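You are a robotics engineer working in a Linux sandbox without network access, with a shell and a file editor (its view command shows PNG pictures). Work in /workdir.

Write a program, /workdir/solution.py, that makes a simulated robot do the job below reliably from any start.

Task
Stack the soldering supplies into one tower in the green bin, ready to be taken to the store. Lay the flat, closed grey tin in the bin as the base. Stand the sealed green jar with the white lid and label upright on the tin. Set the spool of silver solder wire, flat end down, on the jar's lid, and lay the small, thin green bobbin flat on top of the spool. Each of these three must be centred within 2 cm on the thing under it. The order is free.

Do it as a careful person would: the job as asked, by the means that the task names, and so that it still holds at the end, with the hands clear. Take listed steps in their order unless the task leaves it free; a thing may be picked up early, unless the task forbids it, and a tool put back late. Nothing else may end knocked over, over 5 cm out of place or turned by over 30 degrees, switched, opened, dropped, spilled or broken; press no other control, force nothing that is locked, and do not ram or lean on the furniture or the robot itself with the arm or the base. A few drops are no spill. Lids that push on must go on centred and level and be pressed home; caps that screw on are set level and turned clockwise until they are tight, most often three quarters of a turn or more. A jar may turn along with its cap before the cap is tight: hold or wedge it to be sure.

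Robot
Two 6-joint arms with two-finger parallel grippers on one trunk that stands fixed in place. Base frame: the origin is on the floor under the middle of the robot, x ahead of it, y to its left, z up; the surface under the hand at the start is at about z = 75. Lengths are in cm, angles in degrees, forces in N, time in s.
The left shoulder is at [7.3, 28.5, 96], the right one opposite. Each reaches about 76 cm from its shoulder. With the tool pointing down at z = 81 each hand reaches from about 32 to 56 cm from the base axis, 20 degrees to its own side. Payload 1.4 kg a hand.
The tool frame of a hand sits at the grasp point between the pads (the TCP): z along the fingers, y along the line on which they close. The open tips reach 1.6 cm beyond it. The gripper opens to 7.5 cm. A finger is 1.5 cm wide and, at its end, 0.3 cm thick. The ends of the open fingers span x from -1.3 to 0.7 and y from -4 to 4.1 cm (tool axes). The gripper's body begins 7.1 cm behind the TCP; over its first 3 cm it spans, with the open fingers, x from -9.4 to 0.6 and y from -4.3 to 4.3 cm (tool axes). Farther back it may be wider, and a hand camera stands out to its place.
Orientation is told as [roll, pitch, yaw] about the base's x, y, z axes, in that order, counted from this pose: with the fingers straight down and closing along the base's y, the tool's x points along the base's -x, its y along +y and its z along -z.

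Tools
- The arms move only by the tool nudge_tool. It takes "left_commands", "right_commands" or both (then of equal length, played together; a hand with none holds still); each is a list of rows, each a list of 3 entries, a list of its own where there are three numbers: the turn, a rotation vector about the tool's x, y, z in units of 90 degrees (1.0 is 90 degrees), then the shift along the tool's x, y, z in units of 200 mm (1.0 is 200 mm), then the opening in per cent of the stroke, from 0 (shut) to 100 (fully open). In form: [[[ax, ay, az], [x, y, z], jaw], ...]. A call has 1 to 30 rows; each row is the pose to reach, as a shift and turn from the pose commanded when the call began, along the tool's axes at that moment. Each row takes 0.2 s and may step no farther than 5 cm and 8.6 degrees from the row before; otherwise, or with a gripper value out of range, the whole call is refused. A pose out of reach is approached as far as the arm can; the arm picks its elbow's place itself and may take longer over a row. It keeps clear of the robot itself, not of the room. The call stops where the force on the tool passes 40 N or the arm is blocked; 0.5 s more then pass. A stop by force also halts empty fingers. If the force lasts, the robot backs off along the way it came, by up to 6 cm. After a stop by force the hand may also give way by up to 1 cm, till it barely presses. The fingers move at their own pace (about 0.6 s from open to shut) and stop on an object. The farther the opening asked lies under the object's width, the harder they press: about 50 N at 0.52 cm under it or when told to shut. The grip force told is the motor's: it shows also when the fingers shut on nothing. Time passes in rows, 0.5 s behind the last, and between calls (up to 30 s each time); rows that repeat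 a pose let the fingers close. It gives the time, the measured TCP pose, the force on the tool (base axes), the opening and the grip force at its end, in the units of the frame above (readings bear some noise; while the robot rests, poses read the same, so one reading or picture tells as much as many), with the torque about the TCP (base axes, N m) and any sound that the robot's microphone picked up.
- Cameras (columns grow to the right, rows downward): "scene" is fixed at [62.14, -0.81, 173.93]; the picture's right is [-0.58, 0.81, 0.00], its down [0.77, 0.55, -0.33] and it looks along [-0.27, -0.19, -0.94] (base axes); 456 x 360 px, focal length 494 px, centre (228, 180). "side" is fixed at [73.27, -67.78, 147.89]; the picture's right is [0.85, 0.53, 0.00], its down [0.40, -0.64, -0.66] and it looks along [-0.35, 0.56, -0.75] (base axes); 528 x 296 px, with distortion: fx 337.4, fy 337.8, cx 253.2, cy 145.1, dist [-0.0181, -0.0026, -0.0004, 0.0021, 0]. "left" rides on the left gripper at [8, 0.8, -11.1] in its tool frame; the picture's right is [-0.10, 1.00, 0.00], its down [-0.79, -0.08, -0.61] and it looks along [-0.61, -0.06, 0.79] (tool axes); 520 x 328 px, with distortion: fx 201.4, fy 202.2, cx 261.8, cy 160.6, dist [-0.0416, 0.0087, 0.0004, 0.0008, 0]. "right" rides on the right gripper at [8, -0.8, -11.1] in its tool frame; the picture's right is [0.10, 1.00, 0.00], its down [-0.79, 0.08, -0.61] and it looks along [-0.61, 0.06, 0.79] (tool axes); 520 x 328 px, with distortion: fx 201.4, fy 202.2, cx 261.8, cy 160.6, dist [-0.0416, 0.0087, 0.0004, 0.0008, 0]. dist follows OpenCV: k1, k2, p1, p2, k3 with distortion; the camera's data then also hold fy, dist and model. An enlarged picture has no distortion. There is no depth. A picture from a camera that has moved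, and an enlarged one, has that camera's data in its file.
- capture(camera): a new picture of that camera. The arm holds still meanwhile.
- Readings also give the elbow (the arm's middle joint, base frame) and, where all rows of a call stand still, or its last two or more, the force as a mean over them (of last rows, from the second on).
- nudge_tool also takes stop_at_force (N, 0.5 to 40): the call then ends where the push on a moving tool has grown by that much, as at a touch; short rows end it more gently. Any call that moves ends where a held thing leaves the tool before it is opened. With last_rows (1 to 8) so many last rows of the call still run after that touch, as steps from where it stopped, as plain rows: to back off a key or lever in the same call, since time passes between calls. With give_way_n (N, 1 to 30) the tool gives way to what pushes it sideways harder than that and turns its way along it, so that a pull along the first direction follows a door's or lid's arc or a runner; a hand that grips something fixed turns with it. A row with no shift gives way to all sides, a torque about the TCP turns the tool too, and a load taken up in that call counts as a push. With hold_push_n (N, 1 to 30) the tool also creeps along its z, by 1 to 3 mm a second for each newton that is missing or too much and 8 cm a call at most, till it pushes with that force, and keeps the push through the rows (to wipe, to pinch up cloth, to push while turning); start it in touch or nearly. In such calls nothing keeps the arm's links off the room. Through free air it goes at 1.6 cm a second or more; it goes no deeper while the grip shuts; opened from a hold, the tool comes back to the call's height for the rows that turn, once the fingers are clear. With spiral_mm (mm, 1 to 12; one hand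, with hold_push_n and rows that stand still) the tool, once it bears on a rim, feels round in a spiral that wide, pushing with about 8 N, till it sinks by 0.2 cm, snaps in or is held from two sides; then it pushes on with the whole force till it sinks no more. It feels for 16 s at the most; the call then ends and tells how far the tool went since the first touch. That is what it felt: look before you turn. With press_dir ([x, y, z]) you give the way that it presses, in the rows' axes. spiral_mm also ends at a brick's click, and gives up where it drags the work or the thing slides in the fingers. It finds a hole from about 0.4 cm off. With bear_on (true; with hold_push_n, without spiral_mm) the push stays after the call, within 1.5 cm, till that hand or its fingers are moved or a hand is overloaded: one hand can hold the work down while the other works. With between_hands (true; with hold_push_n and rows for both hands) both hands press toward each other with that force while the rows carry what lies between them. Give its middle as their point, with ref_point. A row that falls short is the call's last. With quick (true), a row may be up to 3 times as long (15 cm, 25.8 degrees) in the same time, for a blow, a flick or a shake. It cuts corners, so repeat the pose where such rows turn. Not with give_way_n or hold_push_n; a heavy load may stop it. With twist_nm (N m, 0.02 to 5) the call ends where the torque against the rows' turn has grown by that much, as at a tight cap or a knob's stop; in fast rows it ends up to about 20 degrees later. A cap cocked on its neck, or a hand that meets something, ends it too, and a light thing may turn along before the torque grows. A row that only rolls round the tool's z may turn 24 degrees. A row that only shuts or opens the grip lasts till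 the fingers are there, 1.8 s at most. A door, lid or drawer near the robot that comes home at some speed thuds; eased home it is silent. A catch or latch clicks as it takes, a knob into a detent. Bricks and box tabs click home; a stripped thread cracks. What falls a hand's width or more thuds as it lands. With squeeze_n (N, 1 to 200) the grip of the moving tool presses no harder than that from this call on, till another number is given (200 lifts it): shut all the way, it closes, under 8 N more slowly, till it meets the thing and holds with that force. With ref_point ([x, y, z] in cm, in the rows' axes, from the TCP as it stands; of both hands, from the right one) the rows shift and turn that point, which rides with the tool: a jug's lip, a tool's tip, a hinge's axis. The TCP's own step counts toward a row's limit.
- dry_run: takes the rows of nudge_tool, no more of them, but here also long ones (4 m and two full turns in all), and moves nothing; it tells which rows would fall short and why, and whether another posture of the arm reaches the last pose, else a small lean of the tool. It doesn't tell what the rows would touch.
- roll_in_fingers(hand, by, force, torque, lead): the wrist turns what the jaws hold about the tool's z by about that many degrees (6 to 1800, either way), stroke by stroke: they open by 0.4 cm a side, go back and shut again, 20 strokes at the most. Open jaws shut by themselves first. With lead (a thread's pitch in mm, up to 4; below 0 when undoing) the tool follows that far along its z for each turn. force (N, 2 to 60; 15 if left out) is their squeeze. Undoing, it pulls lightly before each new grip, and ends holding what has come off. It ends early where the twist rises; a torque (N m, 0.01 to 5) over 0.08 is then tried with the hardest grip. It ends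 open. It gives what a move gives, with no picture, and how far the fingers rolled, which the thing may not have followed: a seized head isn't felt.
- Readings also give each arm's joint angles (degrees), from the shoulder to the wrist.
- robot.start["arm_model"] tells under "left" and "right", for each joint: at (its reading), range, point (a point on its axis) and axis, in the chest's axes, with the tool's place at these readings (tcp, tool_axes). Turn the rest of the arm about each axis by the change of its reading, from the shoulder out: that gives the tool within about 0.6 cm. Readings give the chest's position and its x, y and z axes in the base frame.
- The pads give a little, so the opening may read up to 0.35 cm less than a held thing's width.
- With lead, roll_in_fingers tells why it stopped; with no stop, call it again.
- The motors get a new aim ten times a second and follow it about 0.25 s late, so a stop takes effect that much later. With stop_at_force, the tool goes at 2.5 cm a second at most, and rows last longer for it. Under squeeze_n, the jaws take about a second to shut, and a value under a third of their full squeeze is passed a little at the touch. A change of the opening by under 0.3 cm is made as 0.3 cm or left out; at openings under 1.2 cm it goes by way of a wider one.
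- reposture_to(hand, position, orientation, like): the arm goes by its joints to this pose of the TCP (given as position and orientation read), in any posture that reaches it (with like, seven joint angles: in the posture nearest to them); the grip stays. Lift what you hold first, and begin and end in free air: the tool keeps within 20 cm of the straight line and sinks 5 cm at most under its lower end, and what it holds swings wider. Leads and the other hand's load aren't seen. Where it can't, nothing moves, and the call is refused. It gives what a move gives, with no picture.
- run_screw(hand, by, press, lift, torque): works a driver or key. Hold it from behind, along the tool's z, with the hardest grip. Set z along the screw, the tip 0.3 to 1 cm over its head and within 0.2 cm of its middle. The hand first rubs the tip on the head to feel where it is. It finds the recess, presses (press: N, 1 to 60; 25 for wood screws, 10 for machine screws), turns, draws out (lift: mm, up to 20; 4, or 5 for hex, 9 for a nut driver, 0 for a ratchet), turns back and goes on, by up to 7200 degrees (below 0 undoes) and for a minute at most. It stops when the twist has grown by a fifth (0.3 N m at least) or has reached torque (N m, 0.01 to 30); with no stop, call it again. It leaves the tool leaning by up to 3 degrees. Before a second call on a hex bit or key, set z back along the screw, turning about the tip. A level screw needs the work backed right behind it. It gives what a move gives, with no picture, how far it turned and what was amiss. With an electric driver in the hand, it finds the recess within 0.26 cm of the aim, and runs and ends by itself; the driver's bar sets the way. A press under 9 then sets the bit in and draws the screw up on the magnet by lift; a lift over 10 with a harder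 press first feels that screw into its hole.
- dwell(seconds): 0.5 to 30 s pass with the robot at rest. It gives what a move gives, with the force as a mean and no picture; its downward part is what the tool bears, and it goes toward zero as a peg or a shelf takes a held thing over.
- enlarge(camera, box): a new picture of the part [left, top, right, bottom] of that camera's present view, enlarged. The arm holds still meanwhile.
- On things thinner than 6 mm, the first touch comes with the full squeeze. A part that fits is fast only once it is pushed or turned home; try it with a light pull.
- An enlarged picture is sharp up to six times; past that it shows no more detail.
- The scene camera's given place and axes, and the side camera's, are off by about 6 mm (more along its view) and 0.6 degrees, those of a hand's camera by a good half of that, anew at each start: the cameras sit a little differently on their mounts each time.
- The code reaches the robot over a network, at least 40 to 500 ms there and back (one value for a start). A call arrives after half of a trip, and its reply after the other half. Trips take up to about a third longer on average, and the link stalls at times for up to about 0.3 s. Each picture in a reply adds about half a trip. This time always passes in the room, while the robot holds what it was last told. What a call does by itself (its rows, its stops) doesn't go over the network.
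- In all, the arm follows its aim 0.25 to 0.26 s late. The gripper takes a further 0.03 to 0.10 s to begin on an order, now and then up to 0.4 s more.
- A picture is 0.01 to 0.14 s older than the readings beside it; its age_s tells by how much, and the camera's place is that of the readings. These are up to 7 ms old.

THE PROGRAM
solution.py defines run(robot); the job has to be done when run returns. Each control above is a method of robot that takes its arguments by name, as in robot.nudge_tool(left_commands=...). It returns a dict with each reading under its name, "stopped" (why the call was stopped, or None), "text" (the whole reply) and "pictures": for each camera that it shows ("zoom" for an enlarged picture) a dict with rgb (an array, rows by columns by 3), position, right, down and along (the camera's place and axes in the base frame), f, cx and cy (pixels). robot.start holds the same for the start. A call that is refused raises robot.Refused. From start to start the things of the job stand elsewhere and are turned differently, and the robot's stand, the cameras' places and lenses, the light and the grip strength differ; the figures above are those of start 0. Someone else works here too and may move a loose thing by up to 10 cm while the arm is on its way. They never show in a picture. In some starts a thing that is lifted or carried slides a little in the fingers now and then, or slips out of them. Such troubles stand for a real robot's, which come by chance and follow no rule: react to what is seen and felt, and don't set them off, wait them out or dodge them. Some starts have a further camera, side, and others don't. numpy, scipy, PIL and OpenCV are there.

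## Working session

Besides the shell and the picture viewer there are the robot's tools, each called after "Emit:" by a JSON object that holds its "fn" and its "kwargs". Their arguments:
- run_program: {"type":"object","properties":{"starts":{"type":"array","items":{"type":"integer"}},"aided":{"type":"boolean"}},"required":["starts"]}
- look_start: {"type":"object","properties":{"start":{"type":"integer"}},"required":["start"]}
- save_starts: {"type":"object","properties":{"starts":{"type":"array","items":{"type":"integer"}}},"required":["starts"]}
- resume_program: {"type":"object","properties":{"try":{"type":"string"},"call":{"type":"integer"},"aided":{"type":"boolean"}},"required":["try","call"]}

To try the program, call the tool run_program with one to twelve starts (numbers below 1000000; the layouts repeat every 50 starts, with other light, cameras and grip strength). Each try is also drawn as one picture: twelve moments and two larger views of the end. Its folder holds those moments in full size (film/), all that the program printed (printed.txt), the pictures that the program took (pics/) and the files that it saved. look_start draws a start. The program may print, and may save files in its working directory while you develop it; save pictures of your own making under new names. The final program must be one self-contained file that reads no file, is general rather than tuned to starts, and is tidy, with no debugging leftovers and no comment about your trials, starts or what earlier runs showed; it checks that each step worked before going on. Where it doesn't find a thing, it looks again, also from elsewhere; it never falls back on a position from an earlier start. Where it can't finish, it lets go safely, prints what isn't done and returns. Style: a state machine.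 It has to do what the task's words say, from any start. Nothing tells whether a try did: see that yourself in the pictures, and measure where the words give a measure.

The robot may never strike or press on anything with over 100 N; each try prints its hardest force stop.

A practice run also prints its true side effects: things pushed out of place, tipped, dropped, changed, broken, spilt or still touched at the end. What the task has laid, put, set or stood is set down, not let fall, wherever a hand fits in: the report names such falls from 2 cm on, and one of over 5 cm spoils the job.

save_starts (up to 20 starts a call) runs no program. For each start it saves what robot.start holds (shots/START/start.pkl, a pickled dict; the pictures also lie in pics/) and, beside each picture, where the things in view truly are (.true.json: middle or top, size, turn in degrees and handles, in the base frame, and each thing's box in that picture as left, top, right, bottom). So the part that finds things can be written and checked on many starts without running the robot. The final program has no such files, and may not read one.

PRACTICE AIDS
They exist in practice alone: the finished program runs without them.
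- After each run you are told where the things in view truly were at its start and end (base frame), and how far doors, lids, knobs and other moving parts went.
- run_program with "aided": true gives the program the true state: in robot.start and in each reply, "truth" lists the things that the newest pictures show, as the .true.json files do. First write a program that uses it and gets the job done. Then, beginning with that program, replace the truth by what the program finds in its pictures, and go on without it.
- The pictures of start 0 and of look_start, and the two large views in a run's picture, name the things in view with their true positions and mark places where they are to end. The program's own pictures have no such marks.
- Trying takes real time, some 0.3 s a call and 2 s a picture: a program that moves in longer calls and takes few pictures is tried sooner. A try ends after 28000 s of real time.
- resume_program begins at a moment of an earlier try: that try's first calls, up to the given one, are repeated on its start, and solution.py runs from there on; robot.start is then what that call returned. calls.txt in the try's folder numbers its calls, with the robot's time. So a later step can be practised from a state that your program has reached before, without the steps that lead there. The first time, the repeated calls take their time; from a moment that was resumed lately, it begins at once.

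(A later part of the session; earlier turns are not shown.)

```bash
cd /workdir && cat src/a_geom.py src/b_shapes.py src/c_vision.py
```

```text
"""Stacks the tin, the jar, the spool and the bobbin into one tower in the green bin.

The things are found by fitting their known shapes to the pictures, which also tell where the hands truly are.
A planner picks each move from the layout as last seen, and a state machine carries it out and checks it.
"""
import contextlib
import dataclasses
import enum
import functools
import itertools

import cv2
import numpy as np
from scipy.sparse.csgraph import dijkstra
from scipy.spatial.distance import cdist
from scipy.spatial.transform import Rotation

# ---------------------------------------------------------------------------
# Geometry (cm, degrees; poses are 4 x 4 matrices in the base frame)
# ---------------------------------------------------------------------------

BENCH_Z = 75.0
UP = np.array([0.0, 0.0, 1.0])
TWIST_UNITS = np.repeat([1.0, np.pi / 180], 3)


def unit(v):
    return v / np.maximum(np.linalg.norm(v, axis=-1, keepdims=True), 1e-9)


def dot(a, b):
    return (a * b).sum(-1)


def wrap(angle, period=360.0):
    return (angle + period / 2) % period - period / 2


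def ramp(x, low, high):
    return np.clip((x - low) / (high - low), 0.0, 1.0)


def heading(yaw):
    a = np.radians(yaw)
    return np.stack([np.cos(a), np.sin(a), np.zeros_like(a)], -1)


def frame(x, y, z, origin):
    """Pose(s) from three axes and an origin."""
    top = np.stack(np.broadcast_arrays(x, y, z, origin), -1)
    pose = np.zeros(top.shape[:-2] + (4, 4))
    pose[..., :3, :] = top
    pose[..., 3, 3] = 1.0
    return pose


def upright(origin, yaw=0.0):
    yaw = np.asarray(yaw, float)
    return frame(heading(yaw), heading(yaw + 90), UP, np.asarray(origin, float))


def spots_at(places, yaw, lean, bank=0.0):
    """Spots: tool poses told as [x, y, z, yaw, lean, bank].

    The fingers lean out along yaw and bank out to the left of it; with no bank the jaws are level.
    """
    return np.stack(np.broadcast_arrays(*np.moveaxis(np.asarray(places, float), -1, 0), wrap(yaw), lean, bank), -1)


def tool_pose(spot):
    spot = np.asarray(spot, float)
    lean, bank = np.radians(spot[..., 4:5]), np.radians(spot[..., 5:6])
    ahead = heading(spot[..., 3])
    y = np.cos(bank) * heading(spot[..., 3] + 90) + np.sin(bank) * UP
    z = np.sin(lean) * ahead - np.cos(lean) * np.cross(ahead, y)
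    return frame(np.cross(y, z), y, z, spot[..., :3])


def spot_of(pose):
    y, z = pose[:3, 1], pose[:3, 2]
    yaw = np.degrees(np.arctan2(-y[0], y[1]))
    lean = np.degrees(np.arctan2(z @ heading(yaw), -z @ np.cross(heading(yaw), y)))
    return spots_at(pose[:3, 3], yaw, lean, np.degrees(np.arcsin(y[2])))


def yaw_of(pose):
    return np.degrees(np.arctan2(pose[..., 1, 0], pose[..., 0, 0]))


def tilt_of(pose):
    return np.degrees(np.arccos(np.clip(pose[2, 2], -1, 1)))


def inverse(pose):
    return np.linalg.inv(pose)


def carry(pose, points):
    """Points (n x 3) taken through one pose or a stack of poses."""
    return points @ np.swapaxes(pose[..., :3, :3], -1, -2) + pose[..., None, :3, 3]


def local(pose, points):
    return (points - pose[:3, 3]) @ pose[:3, :3]


def shifted(pose, shift):
    pose = pose.copy()
    pose[..., :3, 3] += shift
    return pose


def nudged(twist, pivot):
    """The motion that shifts by twist[:3] and turns by twist[3:] (radians) about a pivot."""
    motion = np.eye(4)
    motion[:3, :3] = Rotation.from_rotvec(twist[3:]).as_matrix()
    motion[:3, 3] = twist[:3] + pivot - motion[:3, :3] @ pivot
    return motion


def turn_between(a, b):
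    """Rotation vector (degrees, base axes) that takes a's axes to b's."""
    return Rotation.from_matrix(b[:3, :3] @ a[:3, :3].T).as_rotvec(degrees=True)


def gap_between(a, b):
    return np.linalg.norm(b[:3, 3] - a[:3, 3]), np.linalg.norm(turn_between(a, b))


def twist_between(a, b):
    return np.r_[b[:3, 3] - a[:3, 3], np.radians(turn_between(a, b))]


def twisted(pose, twist):
    return nudged(twist, pose[:3, 3]) @ pose


def grid(*axes):
    return np.stack(np.meshgrid(*axes, indexing="ij"), -1).reshape(-1, len(axes)).astype(float)


# ---------------------------------------------------------------------------
# Shapes of the things (each in its own frame, origin in the middle of its foot)
# ---------------------------------------------------------------------------


class Box:
    def __init__(self, low, high):
        self.middle = (np.array(low, float) + high) / 2
        self.half = (np.array(high, float) - low) / 2

    def distance(self, points):
        d = np.abs(points - self.middle) - self.half
        x, y, z = d[..., 0], d[..., 1], d[..., 2]
        outside = np.sqrt(np.maximum(x, 0) ** 2 + np.maximum(y, 0) ** 2 + np.maximum(z, 0) ** 2)
        return outside + np.minimum(np.maximum(np.maximum(x, y), z), 0)

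    def hides(self, eye, points):
        way = points - eye + 1e-9
        a = (self.middle - self.half + 0.04 - eye) / way
        b = (self.middle + self.half - 0.04 - eye) / way
        enter, leave = np.minimum(a, b).max(1), np.maximum(a, b).min(1)
        return np.maximum(enter, 0) < np.minimum(leave, 1)


class Cylinder:
    def __init__(self, radius, low, high):
        self.radius, self.low, self.high = radius, low, high

    def distance(self, points):
        r = np.hypot(points[..., 0], points[..., 1]) - self.radius
        z = np.maximum(self.low - points[..., 2], points[..., 2] - self.high)
        return np.hypot(np.maximum(r, 0), np.maximum(z, 0)) + np.minimum(np.maximum(r, z), 0)

    def hides(self, eye, points):
        way = points - eye + 1e-9
        a, b = (way[:, :2] ** 2).sum(1), way[:, :2] @ eye[:2]
        root = np.sqrt(np.maximum(b * b - a * (eye[:2] @ eye[:2] - (self.radius - 0.04) ** 2), 0))
        ends = (np.array([[self.low + 0.04], [self.high - 0.04]]) - eye[2]) / way[:, 2]
        enter = np.maximum((-b - root) / a, ends.min(0))
        leave = np.minimum((-b + root) / a, ends.max(0))
        return np.maximum(enter, 0) < np.minimum(leave, 1)


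class Placed:
    """A solid at a pose."""

    def __init__(self, solid, pose):
        self.solid, self.pose = solid, pose

    def distance(self, points):
        return self.solid.distance(local(self.pose, points))

    def hides(self, eye, points):
        return self.solid.hides(local(self.pose, eye), local(self.pose, points))


# What the picture shows on the inner side of an edge.
GREEN, GREENER, ORANGE, BRIGHTER, DARKER, ANY = range(6)


def edge_rows(points, along, outward, kind):
    """Edge samples as rows of [point, direction of the edge, way to its outer side, kind]."""
    columns = np.broadcast_arrays(points, along, np.asarray(outward, float))
    return np.column_stack([*columns, np.full(len(points), kind)])


def edges_at(pose, edges):
    turn = pose[:3, :3].T
    return np.column_stack([carry(pose, edges[:, :3]), edges[:, 3:6] @ turn, edges[:, 6:9] @ turn, edges[:, 9]])


def line(a, b, outward, kind, count):
    a, b = np.array(a, float), np.array(b, float)
    part = (np.arange(count)[:, None] + 0.8) / (count + 0.6)
    return edge_rows(a + part * (b - a), unit(b - a), outward, kind)


def circle(radius, z, kind, count, outward=None, x=0.0):
    yaws = np.arange(count) * 360.0 / count
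    spokes = heading(yaws)
    outward = spokes if outward is None else outward
    return edge_rows(radius * spokes + [x, 0, z], heading(yaws + 90), outward, kind)


def rectangle(half_x, half_y, z, kind, spacing, spread=1.0, rise=0.0, x=0.0):
    sides = []
    for s in (-1, 1):
        sides.append(line([x + s * half_x, -half_y, z], [x + s * half_x, half_y, z],
                          [s * spread, 0, rise], kind, round(2 * half_y / spacing)))
        sides.append(line([x - half_x, s * half_y, z], [x + half_x, s * half_y, z],
                          [0, s * spread, rise], kind, round(2 * half_x / spacing)))
    return np.vstack(sides)


def flanks(eye, radius, low, high, kind, count):
    """The two lines at which an upright cylinder turns out of sight."""
    bearing = np.degrees(np.arctan2(eye[1], eye[0]))
    aside = np.degrees(np.arccos(min(1.0, radius / np.hypot(eye[0], eye[1]))))
    spokes = heading(np.array([bearing - aside, bearing + aside]))
    return np.vstack([line(radius * s + low * UP, radius * s + high * UP, s, kind, count) for s in spokes])


def end_rim(eye, radius, z, end, kind):
    """The rim of a cylinder's lower or upper end (-1, 1), less the part where both that end and the side show."""
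    rim = circle(radius, z, kind, 40, end * UP)
    return rim[~(facing(rim, eye) & facing(circle(radius, z, kind, 40), eye))]


def facing(edges, eye):
    return dot(eye - edges[:, :3], edges[:, 6:9]) > 0


def rings(*rows):
    """Points round the circles of each (radius, z)."""
    return np.vstack([radius * heading(np.arange(0.0, 360, 60 / radius)) + z * UP for radius, z in rows])


def drum(radius, height):
    """Small spheres round both rims of a cylinder."""
    ring = (radius - 0.35) * heading(np.arange(0.0, 360, 36))
    return np.vstack([np.column_stack([ring + z * UP, np.full(10, 0.45)]) for z in (0.45, height - 0.45)])


class Shape:
    """Sizes: `width` between the jaws, `radius` over all, `period` of the looks in yaw."""

    anchor = 0.0  # how far along x the middle of its plainest mark lies
    search = (0.25, 3, 8)  # cell (cm), cells tried round a rough find, step in yaw
    tip = 0.0  # height of the fingertips over its foot when it is gripped
    weight = 0.3  # N
    round = False  # whether it can be gripped at any yaw
    twin = None  # the same thing toppled, or stood up again

    @property
    def widths(self):
        return [self.width]

    def edge_on(self, eye):
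        """Whether its top is seen at so low an angle that glare hides its colours."""
        return eye[2] - self.height < 0.33 * np.hypot(eye[0], eye[1])

    def turn_to(self, pose, other):
        """The least turn in yaw that makes it look at one pose as it does at the other."""
        return wrap(yaw_of(other) - yaw_of(pose), self.period) if self.period else 0.0


class Tin(Shape):
    name, height, width, radius, period, anchor = "tin", 1.4, 5.5, 5.7, 360, 2.6
    solids = [Box([-5, -2.75, 0.28], [5, 2.75, 1.12]), Box([-4.72, -2.47, 0], [4.72, 2.47, 1.4])]
    spheres = grid([-4.4, -2.2, 0, 2.2, 4.4], [-2.15, 0, 2.15], [0.7], [0.7])
    outline = np.vstack([circle(1.3, 1.4, ORANGE, 28, x=2.6),
                         rectangle(2.25, 1.5, 1.4, BRIGHTER, 0.6, x=-2.2),
                         rectangle(4.72, 2.47, 1.4, ANY, 0.7),
                         rectangle(5.0, 2.75, 1.12, ANY, 0.9)])
    profile = np.vstack([rectangle(5 - inset, 2.75 - inset, z, ANY, 0.7)
                         for inset, z in ((0.28, 0), (0, 0.28), (0, 1.12), (0.28, 1.4))]
                        + [circle(1.3, 1.4, ANY, 12, x=2.6)])

    def edges(self, eye):
        return self.profile if self.edge_on(eye) else self.outline

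    def pattern(self, x, y):
        """How the top looks from above: (feature, where it shows, how little it may count)."""
        dot = np.hypot(x - 2.6, y)
        top = (abs(x) < 4.7) & (abs(y) < 2.4)
        return [("orange", dot < 1.1, 0.0), ("pale", top & (dot > 1.7) & (dot < 2.6), -0.6),
                ("busy", (abs(x + 2.2) < 2.0) & (abs(y) < 1.2), 0.5), ("pale", top & (x < 0), 0.3)]


class Jar(Shape):
    name, height, width, radius, period, tip, weight = "jar", 6.3, 6.2, 3.1, 0, 1.7, 5.4
    round = True
    spheres = drum(3.1, 6.3)
    solids = [Cylinder(3.1, 0.2, 4.0), Cylinder(2.6, 0, 6.3)]
    outline = np.vstack([circle(2.6, 6.3, BRIGHTER, 48), circle(2.6, 4.8, BRIGHTER, 36, -UP),
                         circle(3.1, 0.75, GREEN, 24, UP), circle(2.92, 0.0, GREEN, 36, -UP)])
    skin = [("near green", rings((1.4, 0), (2.6, 0), (3.1, 0.4)), -0.5), ("busy", rings((2.6, 4.7)), 0.4),
            ("marked", rings((3.1, 1.6), (3.1, 2.6), (3.1, 3.6)), 0.2), ("pale", rings((2.6, 5.6), (1.8, 6.3)), -0.5)]

    def edges(self, eye):
        return np.vstack([self.outline, flanks(eye, 3.1, 0.3, 3.9, ANY, 8), flanks(eye, 2.6, 4.8, 6.3, ANY, 3)])

    def edges_lying(self, eye):
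        edges = self.edges(eye)
        return np.vstack([edges[edges[:, 2] > 0], end_rim(eye, 3.0, 0.08, -1, GREEN), circle(2.6, 4.5, GREEN, 24, UP)])

    def pattern(self, x, y):
        r = np.hypot(x, y)
        return [("white", r < 2.3, -1.0), ("smooth", r < 1.7, 0.0), ("marked", (r > 2.7) & (r < 3.7), 0.3)]


class Reel(Shape):
    """A green disc with a white label in its middle."""

    period, round = 180, True

    def pattern(self, x, y):
        r = np.hypot(x, y)
        off_label = np.maximum(abs(x) - self.label[0], abs(y) - self.label[1])
        return [("green", (r < self.radius - 0.1) & (off_label > 0.2), -0.5), ("not green", off_label < -0.1, -0.2),
                ("not green", abs(r - self.radius - 0.5) < 0.25, 0.6)]


class Spool(Reel):
    name, height, width, radius, label, tip, weight = "spool", 4.0, 5.8, 2.93, (1.8, 1.0), 1.2, 2.7
    spheres = drum(2.93, 4.0)
    solids = [Cylinder(2.93, 0, 0.26), Cylinder(2.63, 0, 4.0), Cylinder(2.93, 3.74, 4.0)]
    side = np.vstack([circle(2.93, 3.74, GREEN, 48, -UP), circle(2.63, 0.26, GREEN, 30, UP),
                      circle(2.93, 0.0, GREEN, 36, -UP)])
    top = np.vstack([circle(2.93, 4.0, GREEN, 48), rectangle(1.8, 1.0, 4.0, GREEN, 0.45, -1.0)])
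    skin = [("near green", rings((1.5, 0), (2.6, 0), (2.93, 0.13)), 0.1), ("near green", rings((0.5, 0)), 0.3),
            ("near green", rings((2.6, 4), (2.93, 3.87)), 0.1), ("pale", rings((0.5, 4)), 0.3),
            ("not green", rings((2.63, 1), (2.63, 2), (2.63, 3)), 0.0)]

    def edges(self, eye):
        top = circle(2.93, 4.0, ANY, 30) if self.edge_on(eye) else far_rim_only(self.top, eye, 4.0, 2.9)
        return np.vstack([top, self.side, flanks(eye, 2.63, 0.26, 3.74, ANY, 6)])

    def edges_lying(self, eye):
        return np.vstack([flanks(eye, 2.63, 0.26, 3.74, ANY, 6)]
                         + [end_rim(eye, 2.93, 2 + 2 * end, end, GREEN) for end in (-1, 1)]
                         + [circle(2.93 if end * (eye[2] - 2) > 2 else 2.63, 2 + 1.74 * end, GREEN, 30, -end * UP)
                            for end in (-1, 1)])


class Bobbin(Reel):
    name, height, width, radius, label = "bobbin", 0.9, 4.3, 2.15, (1.2, 0.9)
    spheres = drum(2.15, 0.9)
    solids = [Cylinder(2.15, 0, 0.9)]
    side = circle(2.15, 0.0, GREEN, 48, -UP)
    top = np.vstack([circle(2.15, 0.9, GREEN, 48), rectangle(1.2, 0.9, 0.9, GREEN, 0.35, -1.0)])

    def edges(self, eye):
        top = circle(2.15, 0.9, ANY, 30) if self.edge_on(eye) else far_rim_only(self.top, eye, 0.9, 2.1)
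        return np.vstack([top, self.side])


def far_rim_only(edges, eye, z, radius):
    """Leaves out the near part of a top rim, where green meets green."""
    on_rim = (abs(edges[:, 2] - z) < 0.01) & (np.hypot(edges[:, 0], edges[:, 1]) > radius)
    return edges[~(on_rim & facing(edges, eye))]


class Toppled(Shape):
    """A round thing on its side, with its top toward x."""

    period = 360
< truncated lines 389-553 >
...stack([neutral[neutral.min(1) > 0.65 * neutral.max(1)], [[160, 160, 160]]])
        level = max(np.percentile(neutral.mean(1), 80), 110.0)
        if tint is None:
            tint = np.median(neutral[neutral.mean(1) > 0.75 * min(level, 200)], axis=0)
        self.tint = tint / tint.mean()
        self.rgb = (rgb / (self.tint * level)).astype(np.float32)
        self.clear = np.ones(rgb.shape[:2], np.float32)
        self.features = self.colour_features()

    def colour_features(self):
        r, g, b = cv2.split(self.rgb)
        grey = (r + g + b) / 3
        green = ramp((g - np.maximum(r, 0.5 * (r + b))) / (g + 0.1), 0.1, 0.26) * ramp(g - b, -0.01, 0.02)
        orange = ramp((r - b) / (r + 0.05), 0.3, 0.5) * ramp((r - g) / (r + 0.05), 0.08, 0.18) * ramp(r, 0.35, 0.5)
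        plain = 1 - ramp(np.ptp(self.rgb, axis=2) / (grey + 0.1), 0.22, 0.4)
        slope = np.hypot(cv2.Sobel(grey, -1, 1, 0), cv2.Sobel(grey, -1, 0, 1)) / (8 * (grey + 0.2))
        busy = ramp(cv2.GaussianBlur(slope, (0, 0), 1.0), 0.012, 0.035)
        pale = plain * ramp(grey, 0.25, 0.42)
        return {"green": green, "not green": 1 - green, "near green": cv2.dilate(ramp(green, 0, 0.6), np.ones((3, 3))),
                "orange": orange, "pale": pale, "grey": grey,
                "white": plain * ramp(grey, 0.55, 0.8), "busy": busy, "smooth": 1 - busy,
                "marked": np.maximum(busy * pale, green), "dark": (1 - green) * (1 - ramp(grey, 0.3, 0.5)),
                "yellow": ramp((np.minimum(r, g) - b) / (r + 0.1), 0.25, 0.45) * (1 - green)}

    @property
    def eye(self):
        return self.pose[:3, 3]

    def project(self, points):
        p = local(self.pose, points)
        depth = np.maximum(p[..., 2], 0.45 * np.hypot(p[..., 0], p[..., 1]) + 1e-6)
        x, y = p[..., 0] / depth, p[..., 1] / depth
        k1, k2, p1, p2, k3 = self.lens
        r = x * x + y * y
        gain = 1 + r * (k1 + r * (k2 + r * k3))
        bent = [x * gain + 2 * p1 * x * y + p2 * (r + 2 * x * x), y * gain + p1 * (r + 2 * y * y) + 2 * p2 * x * y]
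        return np.stack(bent, -1) * self.focal + self.centre

    def sample(self, image, pixels, border=cv2.BORDER_CONSTANT):
        table = pixels.astype(np.float32).reshape(len(pixels), -1, 2)
        values = cv2.remap(image, table, None, cv2.INTER_LINEAR, borderMode=border)
        return values.reshape(pixels.shape[:-1] + image.shape[2:])

    def sees(self, points):
        pixels = self.project(points)
        inside = ((pixels > 3) & (pixels < self.size - 4)).all(-1)
        return inside & (self.sample(self.clear, pixels) > 0.99)

    def scale_at(self, point):
        """Pixels per cm."""
        return self.focal[0] / max(local(self.pose, point)[2], 5.0)

    def blank(self, hull, margin, mask=None):
        """Marks the picture of something convex as telling nothing."""
        outline, mask = cv2.convexHull(self.project(hull).round().astype(np.int32)), self.clear if mask is None else mask
        cv2.fillConvexPoly(mask, outline, 0)
        cv2.polylines(mask, [outline], True, 0, 2 * margin + 1)

    # -- searching ------------------------------------------------------------

    def top_view(self, points, names):
        """The named features, the grain of the edges and what is known at all, at points of a level plane."""
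        pixels = self.project(points)
        known = cv2.erode(self.sample(self.clear, pixels), np.ones((3, 3)))
        grey = self.sample(self.features["grey"], pixels, cv2.BORDER_REPLICATE)
        grey = cv2.GaussianBlur(np.log(grey + 0.2), (0, 0), 0.7)
        dx, dy = cv2.Sobel(grey, -1, 0, 1), cv2.Sobel(grey, -1, 1, 0)
        power = dx * dx + dy * dy + 0.08 ** 2
        grain = [known * (dx * dx - dy * dy) / power, known * 2 * dx * dy / power]
        return [known * self.sample(self.features[name], pixels) for name in names], grain, known

    def candidates(self, shape, foot_z, low, high, count):
        """Likely (score, pose) of a shape that stands at a height between two corners, the best first."""
        stencil = Stencil.of(shape)
        cell, reach, roam = stencil.cell, stencil.reach, stencil.roam
        border = reach + roam
        rim = border * cell + shape.anchor
        xs, ys = (np.arange(a - rim, b + rim + cell, cell) for a, b in zip(low, high))
        points = grid(xs, ys, [foot_z + shape.height]).reshape(len(xs), len(ys), 3)
        images = self.top_view(points, stencil.names)

        def any_yaw(image, kernels):
            return cv2.filter2D(image, -1, kernels.mean(0))[border:-border, border:-border]

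        def each_yaw(image, kernels):
            patch = image[i:i + 2 * border + 1, j:j + 2 * border + 1]
            windows = np.lib.stride_tricks.sliding_window_view(patch, kernels.shape[1:])
            return np.tensordot(windows, kernels, ((2, 3), (1, 2)))

        rough = stencil.score(any_yaw, *images).astype(np.float32)
        least = max(0.01, 0.25 * rough.max())
        found = []
        for _ in range(2 * count):
            i, j = np.unravel_index(rough.argmax(), rough.shape)
            if rough[i, j] < least:
                break
            cv2.circle(rough, (int(j), int(i)), roam + 3, 0, -1)
            fine = stencil.score(each_yaw, *images)
            for _ in range(2 if shape is BIN else 1):
                a, b, k = np.unravel_index(fine.argmax(), fine.shape)
                yaw = stencil.yaws[k]
                origin = points[i + reach + a, j + reach + b] - shape.anchor * heading(yaw) - shape.height * UP
                found.append((fine[a, b, k], upright(origin, yaw)))
                fine[:, :, abs(wrap(stencil.yaws - yaw, 180)) < 40] = 0
        found.sort(key=lambda item: -item[0])
        return [item for item in found[:count] if item[0] > max(0.04, 0.4 * found[0][0])]

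    def unexplained(self, bodies):
        """The parts of the picture that show neither the robot nor any of these bodies."""
        free = self.clear.copy()
        for body in bodies:
            outline = carry(body.pose, body.shape.edges(local(body.pose, self.eye))[:, :3])
            self.blank(outline, int(0.6 * self.scale_at(body.middle)), free)
        return free

    def green_patches(self, free, z, low, high):
        """Middles, at a height and between two corners, of the patches of green that are of a thing's size."""
        xs, ys = (np.arange(a, b, 0.2) for a, b in zip(low, high))
        green = self.sample(self.features["green"] * free, self.project(grid(xs, ys, [z]).reshape(len(xs), -1, 3))) > 0.4
        _, labels, boxes, _ = cv2.connectedComponentsWithStats(cv2.dilate(green.astype(np.uint8), np.ones((15, 15))))
        return [np.array([xs[i + tall // 2], ys[j + wide // 2], z]) for label, (j, i, wide, tall, _) in enumerate(boxes)
                if 20 < green[labels == label].sum() < 3000]

    def skin_match(self, shape, pose, free, shifts):
        """How well the colours on a toppled shape and round it fit (0 to 1), at each of these shifts from a pose."""
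        body = Body(shape, pose)
        edges = self.visible_edges(body, [])[::2]
        outward = unit(np.cross(edges[:, 3:6], edges[:, :3] - self.eye))
        halo = np.vstack([edges[:, :3] + way * outward for way in (-0.5, 0.5)])
        parts = [("not green", halo[~body.covers(self.eye, halo)], -1.0)]
        for name, points, least in shape.twin.skin:
            points = carry(pose @ shape.lie, points)
            parts.append((name, points[~body.hides(self.eye, points)], least))
        score = np.ones(len(shifts))
        for name, points, least in (part for part in parts if len(part[1])):
            pixels = self.project(points + shifts[:, None])
            known = self.sample(free, pixels)
            fit = least + (1 - least) * self.sample(self.features[name], pixels)
            score *= np.maximum((known * fit + 0.7 * (1 - known)).mean(1), 0)
        return score

    def toppled_candidates(self, shape, low, high, others):
        """Likely (score, pose) of a toppled shape, tried at all yaws round each patch of green that is unexplained."""
        free, shifts, found = self.unexplained(others), grid(*[np.arange(-3.6, 3.7, 0.4)] * 2, [0]), []
        for middle in self.green_patches(free, BENCH_Z + shape.height / 2, low, high):
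            poses = upright(middle - shape.height / 2 * UP, np.arange(0, 360, 10))
            scores = np.array([self.skin_match(shape, pose, free, shifts) for pose in poses])
            best = scores.max(1)
            peaks = best * (best >= np.maximum(np.roll(best, 1), np.roll(best, -1)))
            found += [(best[k], shifted(poses[k], shifts[scores[k].argmax()]))
                      for k in np.argsort(-peaks)[:3] if peaks[k] > max(0.12, 0.6 * best.max())]
        return found

    def colour_match(self, body, others):
        """How well the colours on a body fit its pattern (0 to about 1)."""
        shape = body.shape
        if shape in TOPPLED:
            free = self.unexplained(other for other in others if other.shape is not shape)
            return 1.5 * self.skin_match(shape, body.pose, free, np.zeros((1, 3)))[0]
        span = np.arange(-shape.radius - 1, shape.radius + 1, 0.8 * shape.search[0])
        points = grid(span, span, [shape.height])
        score = 1.0
        for name, where, least in shape.pattern(points[:, 0], points[:, 1]):
            spots = carry(body.pose, points[where])
            spots = spots[self.sees(spots)]
            if least <= 0:
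                share = self.sample(self.features[name], self.project(spots)).mean() if len(spots) else 0.7
                score *= max(least + (1 - least) * share, 0)
        return score

    # -- fitting --------------------------------------------------------------

    def visible_edges(self, body, others):
        edges = edges_at(body.pose, body.shape.edges(local(body.pose, self.eye)))
        edges = edges[~body.hides(self.eye, edges[:, :3])]
        seen = self.sees(edges[:, :3]) if len(edges) else np.zeros(0, bool)
        for other in others:
            if other.shape is not body.shape:
                seen &= ~other.hides(self.eye, edges[:, :3])
        body.shown = seen.sum() / max(len(seen), 1)
        return edges[seen]

    def find_edges(self, edges, gate):
        """Looks across each edge: (offset in pixels, trust, pixels per cm of shift along each base axis)."""
        points, kind = edges[:, :3], edges[:, 9:10]
        pixels = self.project(points)
        slopes = np.stack([self.project(points + 0.01 * axis) - pixels for axis in np.eye(3)], -1) / 0.01
        along = unit(np.einsum("nij,nj->ni", slopes, edges[:, 3:6]))
        across = along[:, ::-1] * [1, -1]
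        across *= np.where(np.einsum("ni,nij,nj->n", across, slopes, edges[:, 6:9]) < 0, -1, 1)[:, None]
        half = int(min(2.5 * gate, 40)) + 5
        steps = np.arange(-half, half + 1)
        track = pixels[:, None] + steps[:, None] * across[:, None]

        def profile(image):
            return sum(self.sample(image, track + k * along[:, None], cv2.BORDER_REPLICATE) for k in (-1.2, 0, 1.2)) / 3

        rgb, green, orange = profile(self.rgb), profile(self.features["green"]), profile(self.features["orange"])
        change = (rgb[:, 2:] - rgb[:, :-2]) / (rgb.mean((1, 2), keepdims=True) + 0.2)
        size = np.linalg.norm(change, axis=2)
        before, peak, after = size[:, :-2], size[:, 1:-1], size[:, 2:]
        darkens = change[:, 1:-1].sum(2) < 0
        fitting = np.select(
            [kind == GREEN, kind == GREENER, kind == ORANGE, kind == BRIGHTER, kind == DARKER],
            [green[:, :-4] * (1 - 0.6 * green[:, 4:]), green[:, :-4] * (1 - green[:, 4:]),
             orange[:, :-4] * (1 - 0.9 * orange[:, 4:]), np.where(darkens, 1.0, 0.5) * (1 - green[:, :-4]),
             np.where(darkens, 0.0, 1.0)], 0.7)
        trust = fitting * ramp(peak, 0.015, 0.06) * (0.6 + 0.4 * ramp(peak, 0.06, 0.4))
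        trust *= (peak >= before) & (peak > after) & (self.sample(self.clear, track[:, 2:-2]) > 0.99)
        offset = steps[2:-2] + 0.5 * (after - before) / np.maximum(2 * peak - before - after, 1e-6)
        pick = np.arange(len(points)), (trust * np.exp(-0.5 * (steps[2:-2] / (gate + 0.5)) ** 2)).argmax(1)
        return np.clip(offset[pick], -half, half), trust[pick], np.einsum("ni,nij->nj", across, slopes)

    def rough_turn(self, bodies, pivot, most):
        """The twist about a pivot that brings the camera roughly into line with the bodies' coloured edges."""
        edges = np.vstack([np.zeros((0, 10))] + [self.visible_edges(body, bodies)[::2] for body in bodies])
        turns = grid(*[np.linspace(-most, most, 13)] * 3)
        back = Rotation.from_rotvec(turns, degrees=True).as_matrix()
        score = -2.0 * dot(turns, turns) / most ** 2
        for kind, name in ((GREEN, "green"), (GREENER, "green"), (ORANGE, "orange"), (DARKER, "dark")):
            some = edges[edges[:, 9] == kind]
            if len(some):
                inner, outer = (self.project((some[:, :3] + way * some[:, 6:9] - pivot) @ back + pivot) for way in (-0.7, 0.7))
                step = self.sample(self.features[name], inner) - self.sample(self.features[name], outer)
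                score += (step * self.sample(self.clear, inner) * self.sample(self.clear, outer)).sum(1)
        return np.r_[0, 0, 0, np.radians(turns[score.argmax()])]

    def fit(self, shape, pose, doubt, others=(), slack=0.5, hinge=None):
        """The shape, moved from a pose within a doubt (three cm, three degrees) onto the picture's edges.

        It turns about the given hinge, or else about the middle of its foot.
        """
        body = Body(shape, pose)
        prior = 1 / (np.asarray(doubt) * TWIST_UNITS) ** 2
        moved = np.zeros(6)
        for slack in slack * 0.65 ** np.arange(8):
            edges = self.visible_edges(body, others)
            if len(edges) < 12:
                body.match = 0.0
                break
            scale = self.scale_at(edges[:, :3].mean(0))
            gate = max(slack * scale, 0.9 + 0.04 * scale)
            offset, trust, slope = self.find_edges(edges, gate)
            pivot = body.place if hinge is None else hinge
            slopes = np.hstack([slope, np.cross(edges[:, :3] - pivot, slope)])
            miss = offset
            for widen in (2.0, 1.3, 1.0):
                weighted = slopes.T * trust / (gate + miss ** 2 / (widen ** 2 * gate)) ** 2
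                step = np.linalg.solve(weighted @ slopes + np.diag(prior), weighted @ offset - prior * moved)
                miss = offset - slopes @ step
            moved += step
            body.pose = nudged(step, pivot) @ body.pose
            body.match = np.mean((abs(miss) < 1.4 * gate) * ramp(trust, 0.05, 0.25))
            body.closeness = np.mean(ramp(trust, 0.05, 0.25) / (1 + (2 * miss / gate) ** 2))
            independent = min(0.5, 25 / len(edges))
            body.weight, body.pull = independent * weighted @ slopes, independent * weighted @ miss
        return body
```

```bash
cd /workdir && sed -n 245,330p src/b_shapes.py; sed -n 1,95p src/c_vision.py
```

```text
class Toppled(Shape):
    """A round thing on its side, with its top toward x."""

    period = 360

    def __init__(self, twin):
        self.twin, twin.twin = twin, self
        self.name, self.width, self.weight = f"toppled {twin.name}", twin.width, twin.weight
        self.height, self.radius, self.tip = 2 * twin.radius, np.hypot(twin.radius, twin.height / 2), twin.radius - 1.6
        self.lie = frame(-UP, [0, 1, 0], [1, 0, 0], [-twin.height / 2, 0, twin.radius])  # the twin's frame in this one
        self.solids = [Placed(solid, self.lie) for solid in twin.solids]
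        self.spheres = np.column_stack([carry(self.lie, twin.spheres[:, :3]), twin.spheres[:, 3]])

    @property
    def widths(self):
        return [self.width, self.twin.height]

    def edges(self, eye):
        return edges_at(self.lie, self.twin.edges_lying(local(self.lie, eye)))


class Bin(Shape):
    name, height, width, radius, period = "bin", 6.0, 0.8, 12.7, 180
    floor, inner, search, tip = 0.4, np.array([9.6, 7.1]), (0.5, 10, 5), 3.9
    spheres = grid(np.linspace(-9, 9, 8), np.linspace(-6.9, 6.9, 7), [1.0], [1.0])
    solids = [Box([-10, -7.5, 0], [-9.6, 7.5, 6]), Box([9.6, -7.5, 0], [10, 7.5, 6]),
              Box([-10, -7.5, 0], [10, -7.1, 6]), Box([-10, 7.1, 0], [10, 7.5, 6]),
              Box([-10, -7.9, 5.3], [10, -7.1, 5.8]), Box([-10, 7.1, 5.3], [10, 7.9, 5.8])]
    rim = np.vstack([line([s * 10, -7.5, 6], [s * 10, 7.5, 6], [s, 0, 0], GREENER, 22) for s in (-1, 1)]
                    + [line([-10, s * 7.9, 5.8], [10, s * 7.9, 5.8], [0, s, 0], GREENER, 28) for s in (-1, 1)])
    outline = np.vstack([rectangle(10, 7.5, 0, GREENER, 0.9, 0.0, -1.0), rectangle(9.6, 7.1, 6, ANY, 1.2)])

    def edges(self, eye):
        rim = self.rim.copy()
        behind_wall = (rim[:, 2] < 6) & (eye[2] - 6 < 0.5 * abs(eye[1] - rim[:, 1]))
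        rim[behind_wall, 1:3] *= [7.5 / 7.9, 6 / 5.8]
        return np.vstack([rim[~facing(rim, eye)], self.outline])

    def pattern(self, x, y):
        out = np.maximum(abs(x) - 10, abs(y) - 7.9)
        return [("green", (out < -0.2) & (out > -1.2), -1.0), ("green", out < 0, 0.3),
                ("not green", (out > 0.2) & (out < 1.0), 0.35)]


class Tray(Shape):
    """The black tray of transformers, which is only to be kept clear of."""

    name, height, radius, period, search = "tray", 2.5, 16.2, 180, (0.8, 8, 6)
    solids = [Box([-13.4, -9, 0], [13.4, 9, 2.5]), Box([-8, -4, 0], [8, 4, 5.0])]
    outline = rectangle(13.2, 9.0, 2.5, DARKER, 1.2)

    def edges(self, eye):
        return self.outline

    def pattern(self, x, y):
        out = np.maximum(abs(x) - 13.2, abs(y) - 9)
        return [("dark", (out < -0.4) & (out > -3), -1.0), ("pale", (out > 0.4) & (out < 1.6), 0.1),
                ("yellow", (abs(x) < 6) & (abs(y) < 3), 0.05)]


class Fingers(Shape):
    """The open fingers as their own camera sees them, in the tool's frame."""

    solids = []
    backs = np.array([[0.62, 4.15, 0.3], [0.62, 4.28, -0.4], [0.62, 4.52, -1.5], [0.62, 4.9, -2.42],
                      [0.62, 5.38, -3.46], [0.62, 5.77, -4.4]])
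    pads = np.array([[-0.62, 3.75, 1.39], [-1.69, 3.75, 0.33], [-2.4, 3.75, -0.36], [-3.62, 3.75, -1.9]])
    ends = np.array([[0.55, 3.75, 1.6], [-0.45, 3.75, 1.55]])

    def edges(self, eye):
        return np.vstack([line(a * [1, side, 1], b * [1, side, 1], [0, side * outward, 0], DARKER, 6)
                          for chain, outward in ((self.backs, 1), (self.pads, -1), (self.ends, -1))
                          for a, b in zip(chain, chain[1:]) for side in (-1, 1)])


TIN, JAR, SPOOL, BOBBIN, BIN, TRAY, FINGERS = Tin(), Jar(), Spool(), Bobbin(), Bin(), Tray(), Fingers()
TOWER, TOPPLED = [TIN, JAR, SPOOL, BOBBIN], [Toppled(JAR), Toppled(SPOOL)]
LOOSE = TOWER + TOPPLED


# ---------------------------------------------------------------------------
# Vision
# ---------------------------------------------------------------------------


class Body:
    """A shape at a pose, as it is known or as a picture shows it."""

    def __init__(self, shape, pose, doubt=1.0):
        self.shape, self.pose = shape, pose
        self.doubt = doubt  # how far off its place may be
        self.shown = 0.0  # share of its edges that nothing else hides
        self.match = 0.0  # share of those that the picture confirms
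        self.closeness = 0.0  # the same, judged more strictly
        self.weight, self.pull = np.zeros((6, 6)), np.zeros(6)  # what these tell of a small motion of it

    @property
    def place(self):
        return self.pose[:3, 3]

    @property
    def middle(self):
        return self.place + self.pose[:3, 2] * self.shape.height / 2

    @property
    def confirmed(self):
        return self.match > 0.55 and self.shown * self.match > 0.17

    def hides(self, eye, points):
        eye, points = local(self.pose, eye), local(self.pose, points)
        hidden = np.zeros(len(points), bool)
        for solid in self.shape.solids:
            hidden |= solid.hides(eye, points)
        return hidden

    def covers(self, eye, points):
        """Whether the body shows at the same places of a picture as the points, before or behind them."""
        return self.hides(eye, eye + 3 * (points - eye))


class Stencil:
    """How a shape's top looks from straight above, as kernels for each yaw."""

    def __init__(self, shape):
        self.cell, self.roam, yaw_step = shape.search
        self.reach = int((shape.radius + shape.anchor + 1.0) / self.cell)
        self.yaws = np.arange(0.0, max(shape.period, 1), yaw_step)
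        span = np.arange(-self.reach, self.reach + 1) * self.cell
        offsets = grid(span, span, [0]).reshape(len(span), len(span), 3)
        rim = shape.edges(np.array([0.1, 0.0, 500.0]))
        rim = rim[rim[:, 2] > shape.height - 0.3]
        areas, lines = [], np.zeros((3, len(self.yaws), len(span), len(span)), np.float32)
        for k, turn in enumerate(upright([0, 0, 0], self.yaws)[:, :3, :3]):
            x, y, _ = np.moveaxis(offsets @ turn, -1, 0)
            self.names, wheres, self.leasts = zip(*shape.pattern(x + shape.anchor, y))
            areas.append([where / where.sum() for where in wheres])
            cells = ((rim[:, :3] - [shape.anchor, 0, 0]) @ turn.T / self.cell + self.reach).round().astype(int)
            tx, ty, _ = turn @ rim[:, 3:6].T
            for kernel, values in zip(lines[:, k], (ty * ty - tx * tx, -2 * tx * ty, 1.0)):
                np.add.at(kernel, (cells[:, 0], cells[:, 1]), values / len(rim))
        self.areas, self.lines = np.array(areas, np.float32).swapaxes(0, 1), lines

    @staticmethod
    @functools.cache
    def of(shape):
        return Stencil(shape)

    def score(self, total, features, grain, known):
        agree = total(grain[0], self.lines[0]) + total(grain[1], self.lines[1])
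        score = 0.15 + 0.85 * ramp(agree / np.maximum(total(known, self.lines[2]), 0.6), 0, 0.9)
        for feature, area, least in zip(features, self.areas, self.leasts):
            share = total(feature, area) / np.maximum(total(known, area), 0.5)
            score = score * np.maximum(least + (1 - least) * share, 0)
        return score


class View:
    """One picture with its camera and its colour features."""

    def __init__(self, picture, tint=None):
        self.pose = frame(*(np.asarray(picture[k], float) for k in ("right", "down", "along", "position")))
        self.pose[:3, :3] = Rotation.from_matrix(self.pose[:3, :3]).as_matrix()
        self.focal = np.array([picture["f"], picture.get("fy", picture["f"])])
        self.centre = np.array([picture["cx"], picture["cy"]]) - 0.5
        self.lens = picture.get("dist", np.zeros(5))
        rgb = cv2.GaussianBlur(np.asarray(picture["rgb"], np.float32), (0, 0), 0.6)
        self.size = np.array(rgb.shape[1::-1])
        neutral = rgb[::3, ::3].reshape(-1, 3)
        neutral = np.vstack([neutral[neutral.min(1) > 0.65 * neutral.max(1)], [[160, 160, 160]]])
        level = max(np.percentile(neutral.mean(1), 80), 110.0)
        if tint is None:
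            tint = np.median(neutral[neutral.mean(1) > 0.75 * min(level, 200)], axis=0)
        self.tint = tint / tint.mean()
```

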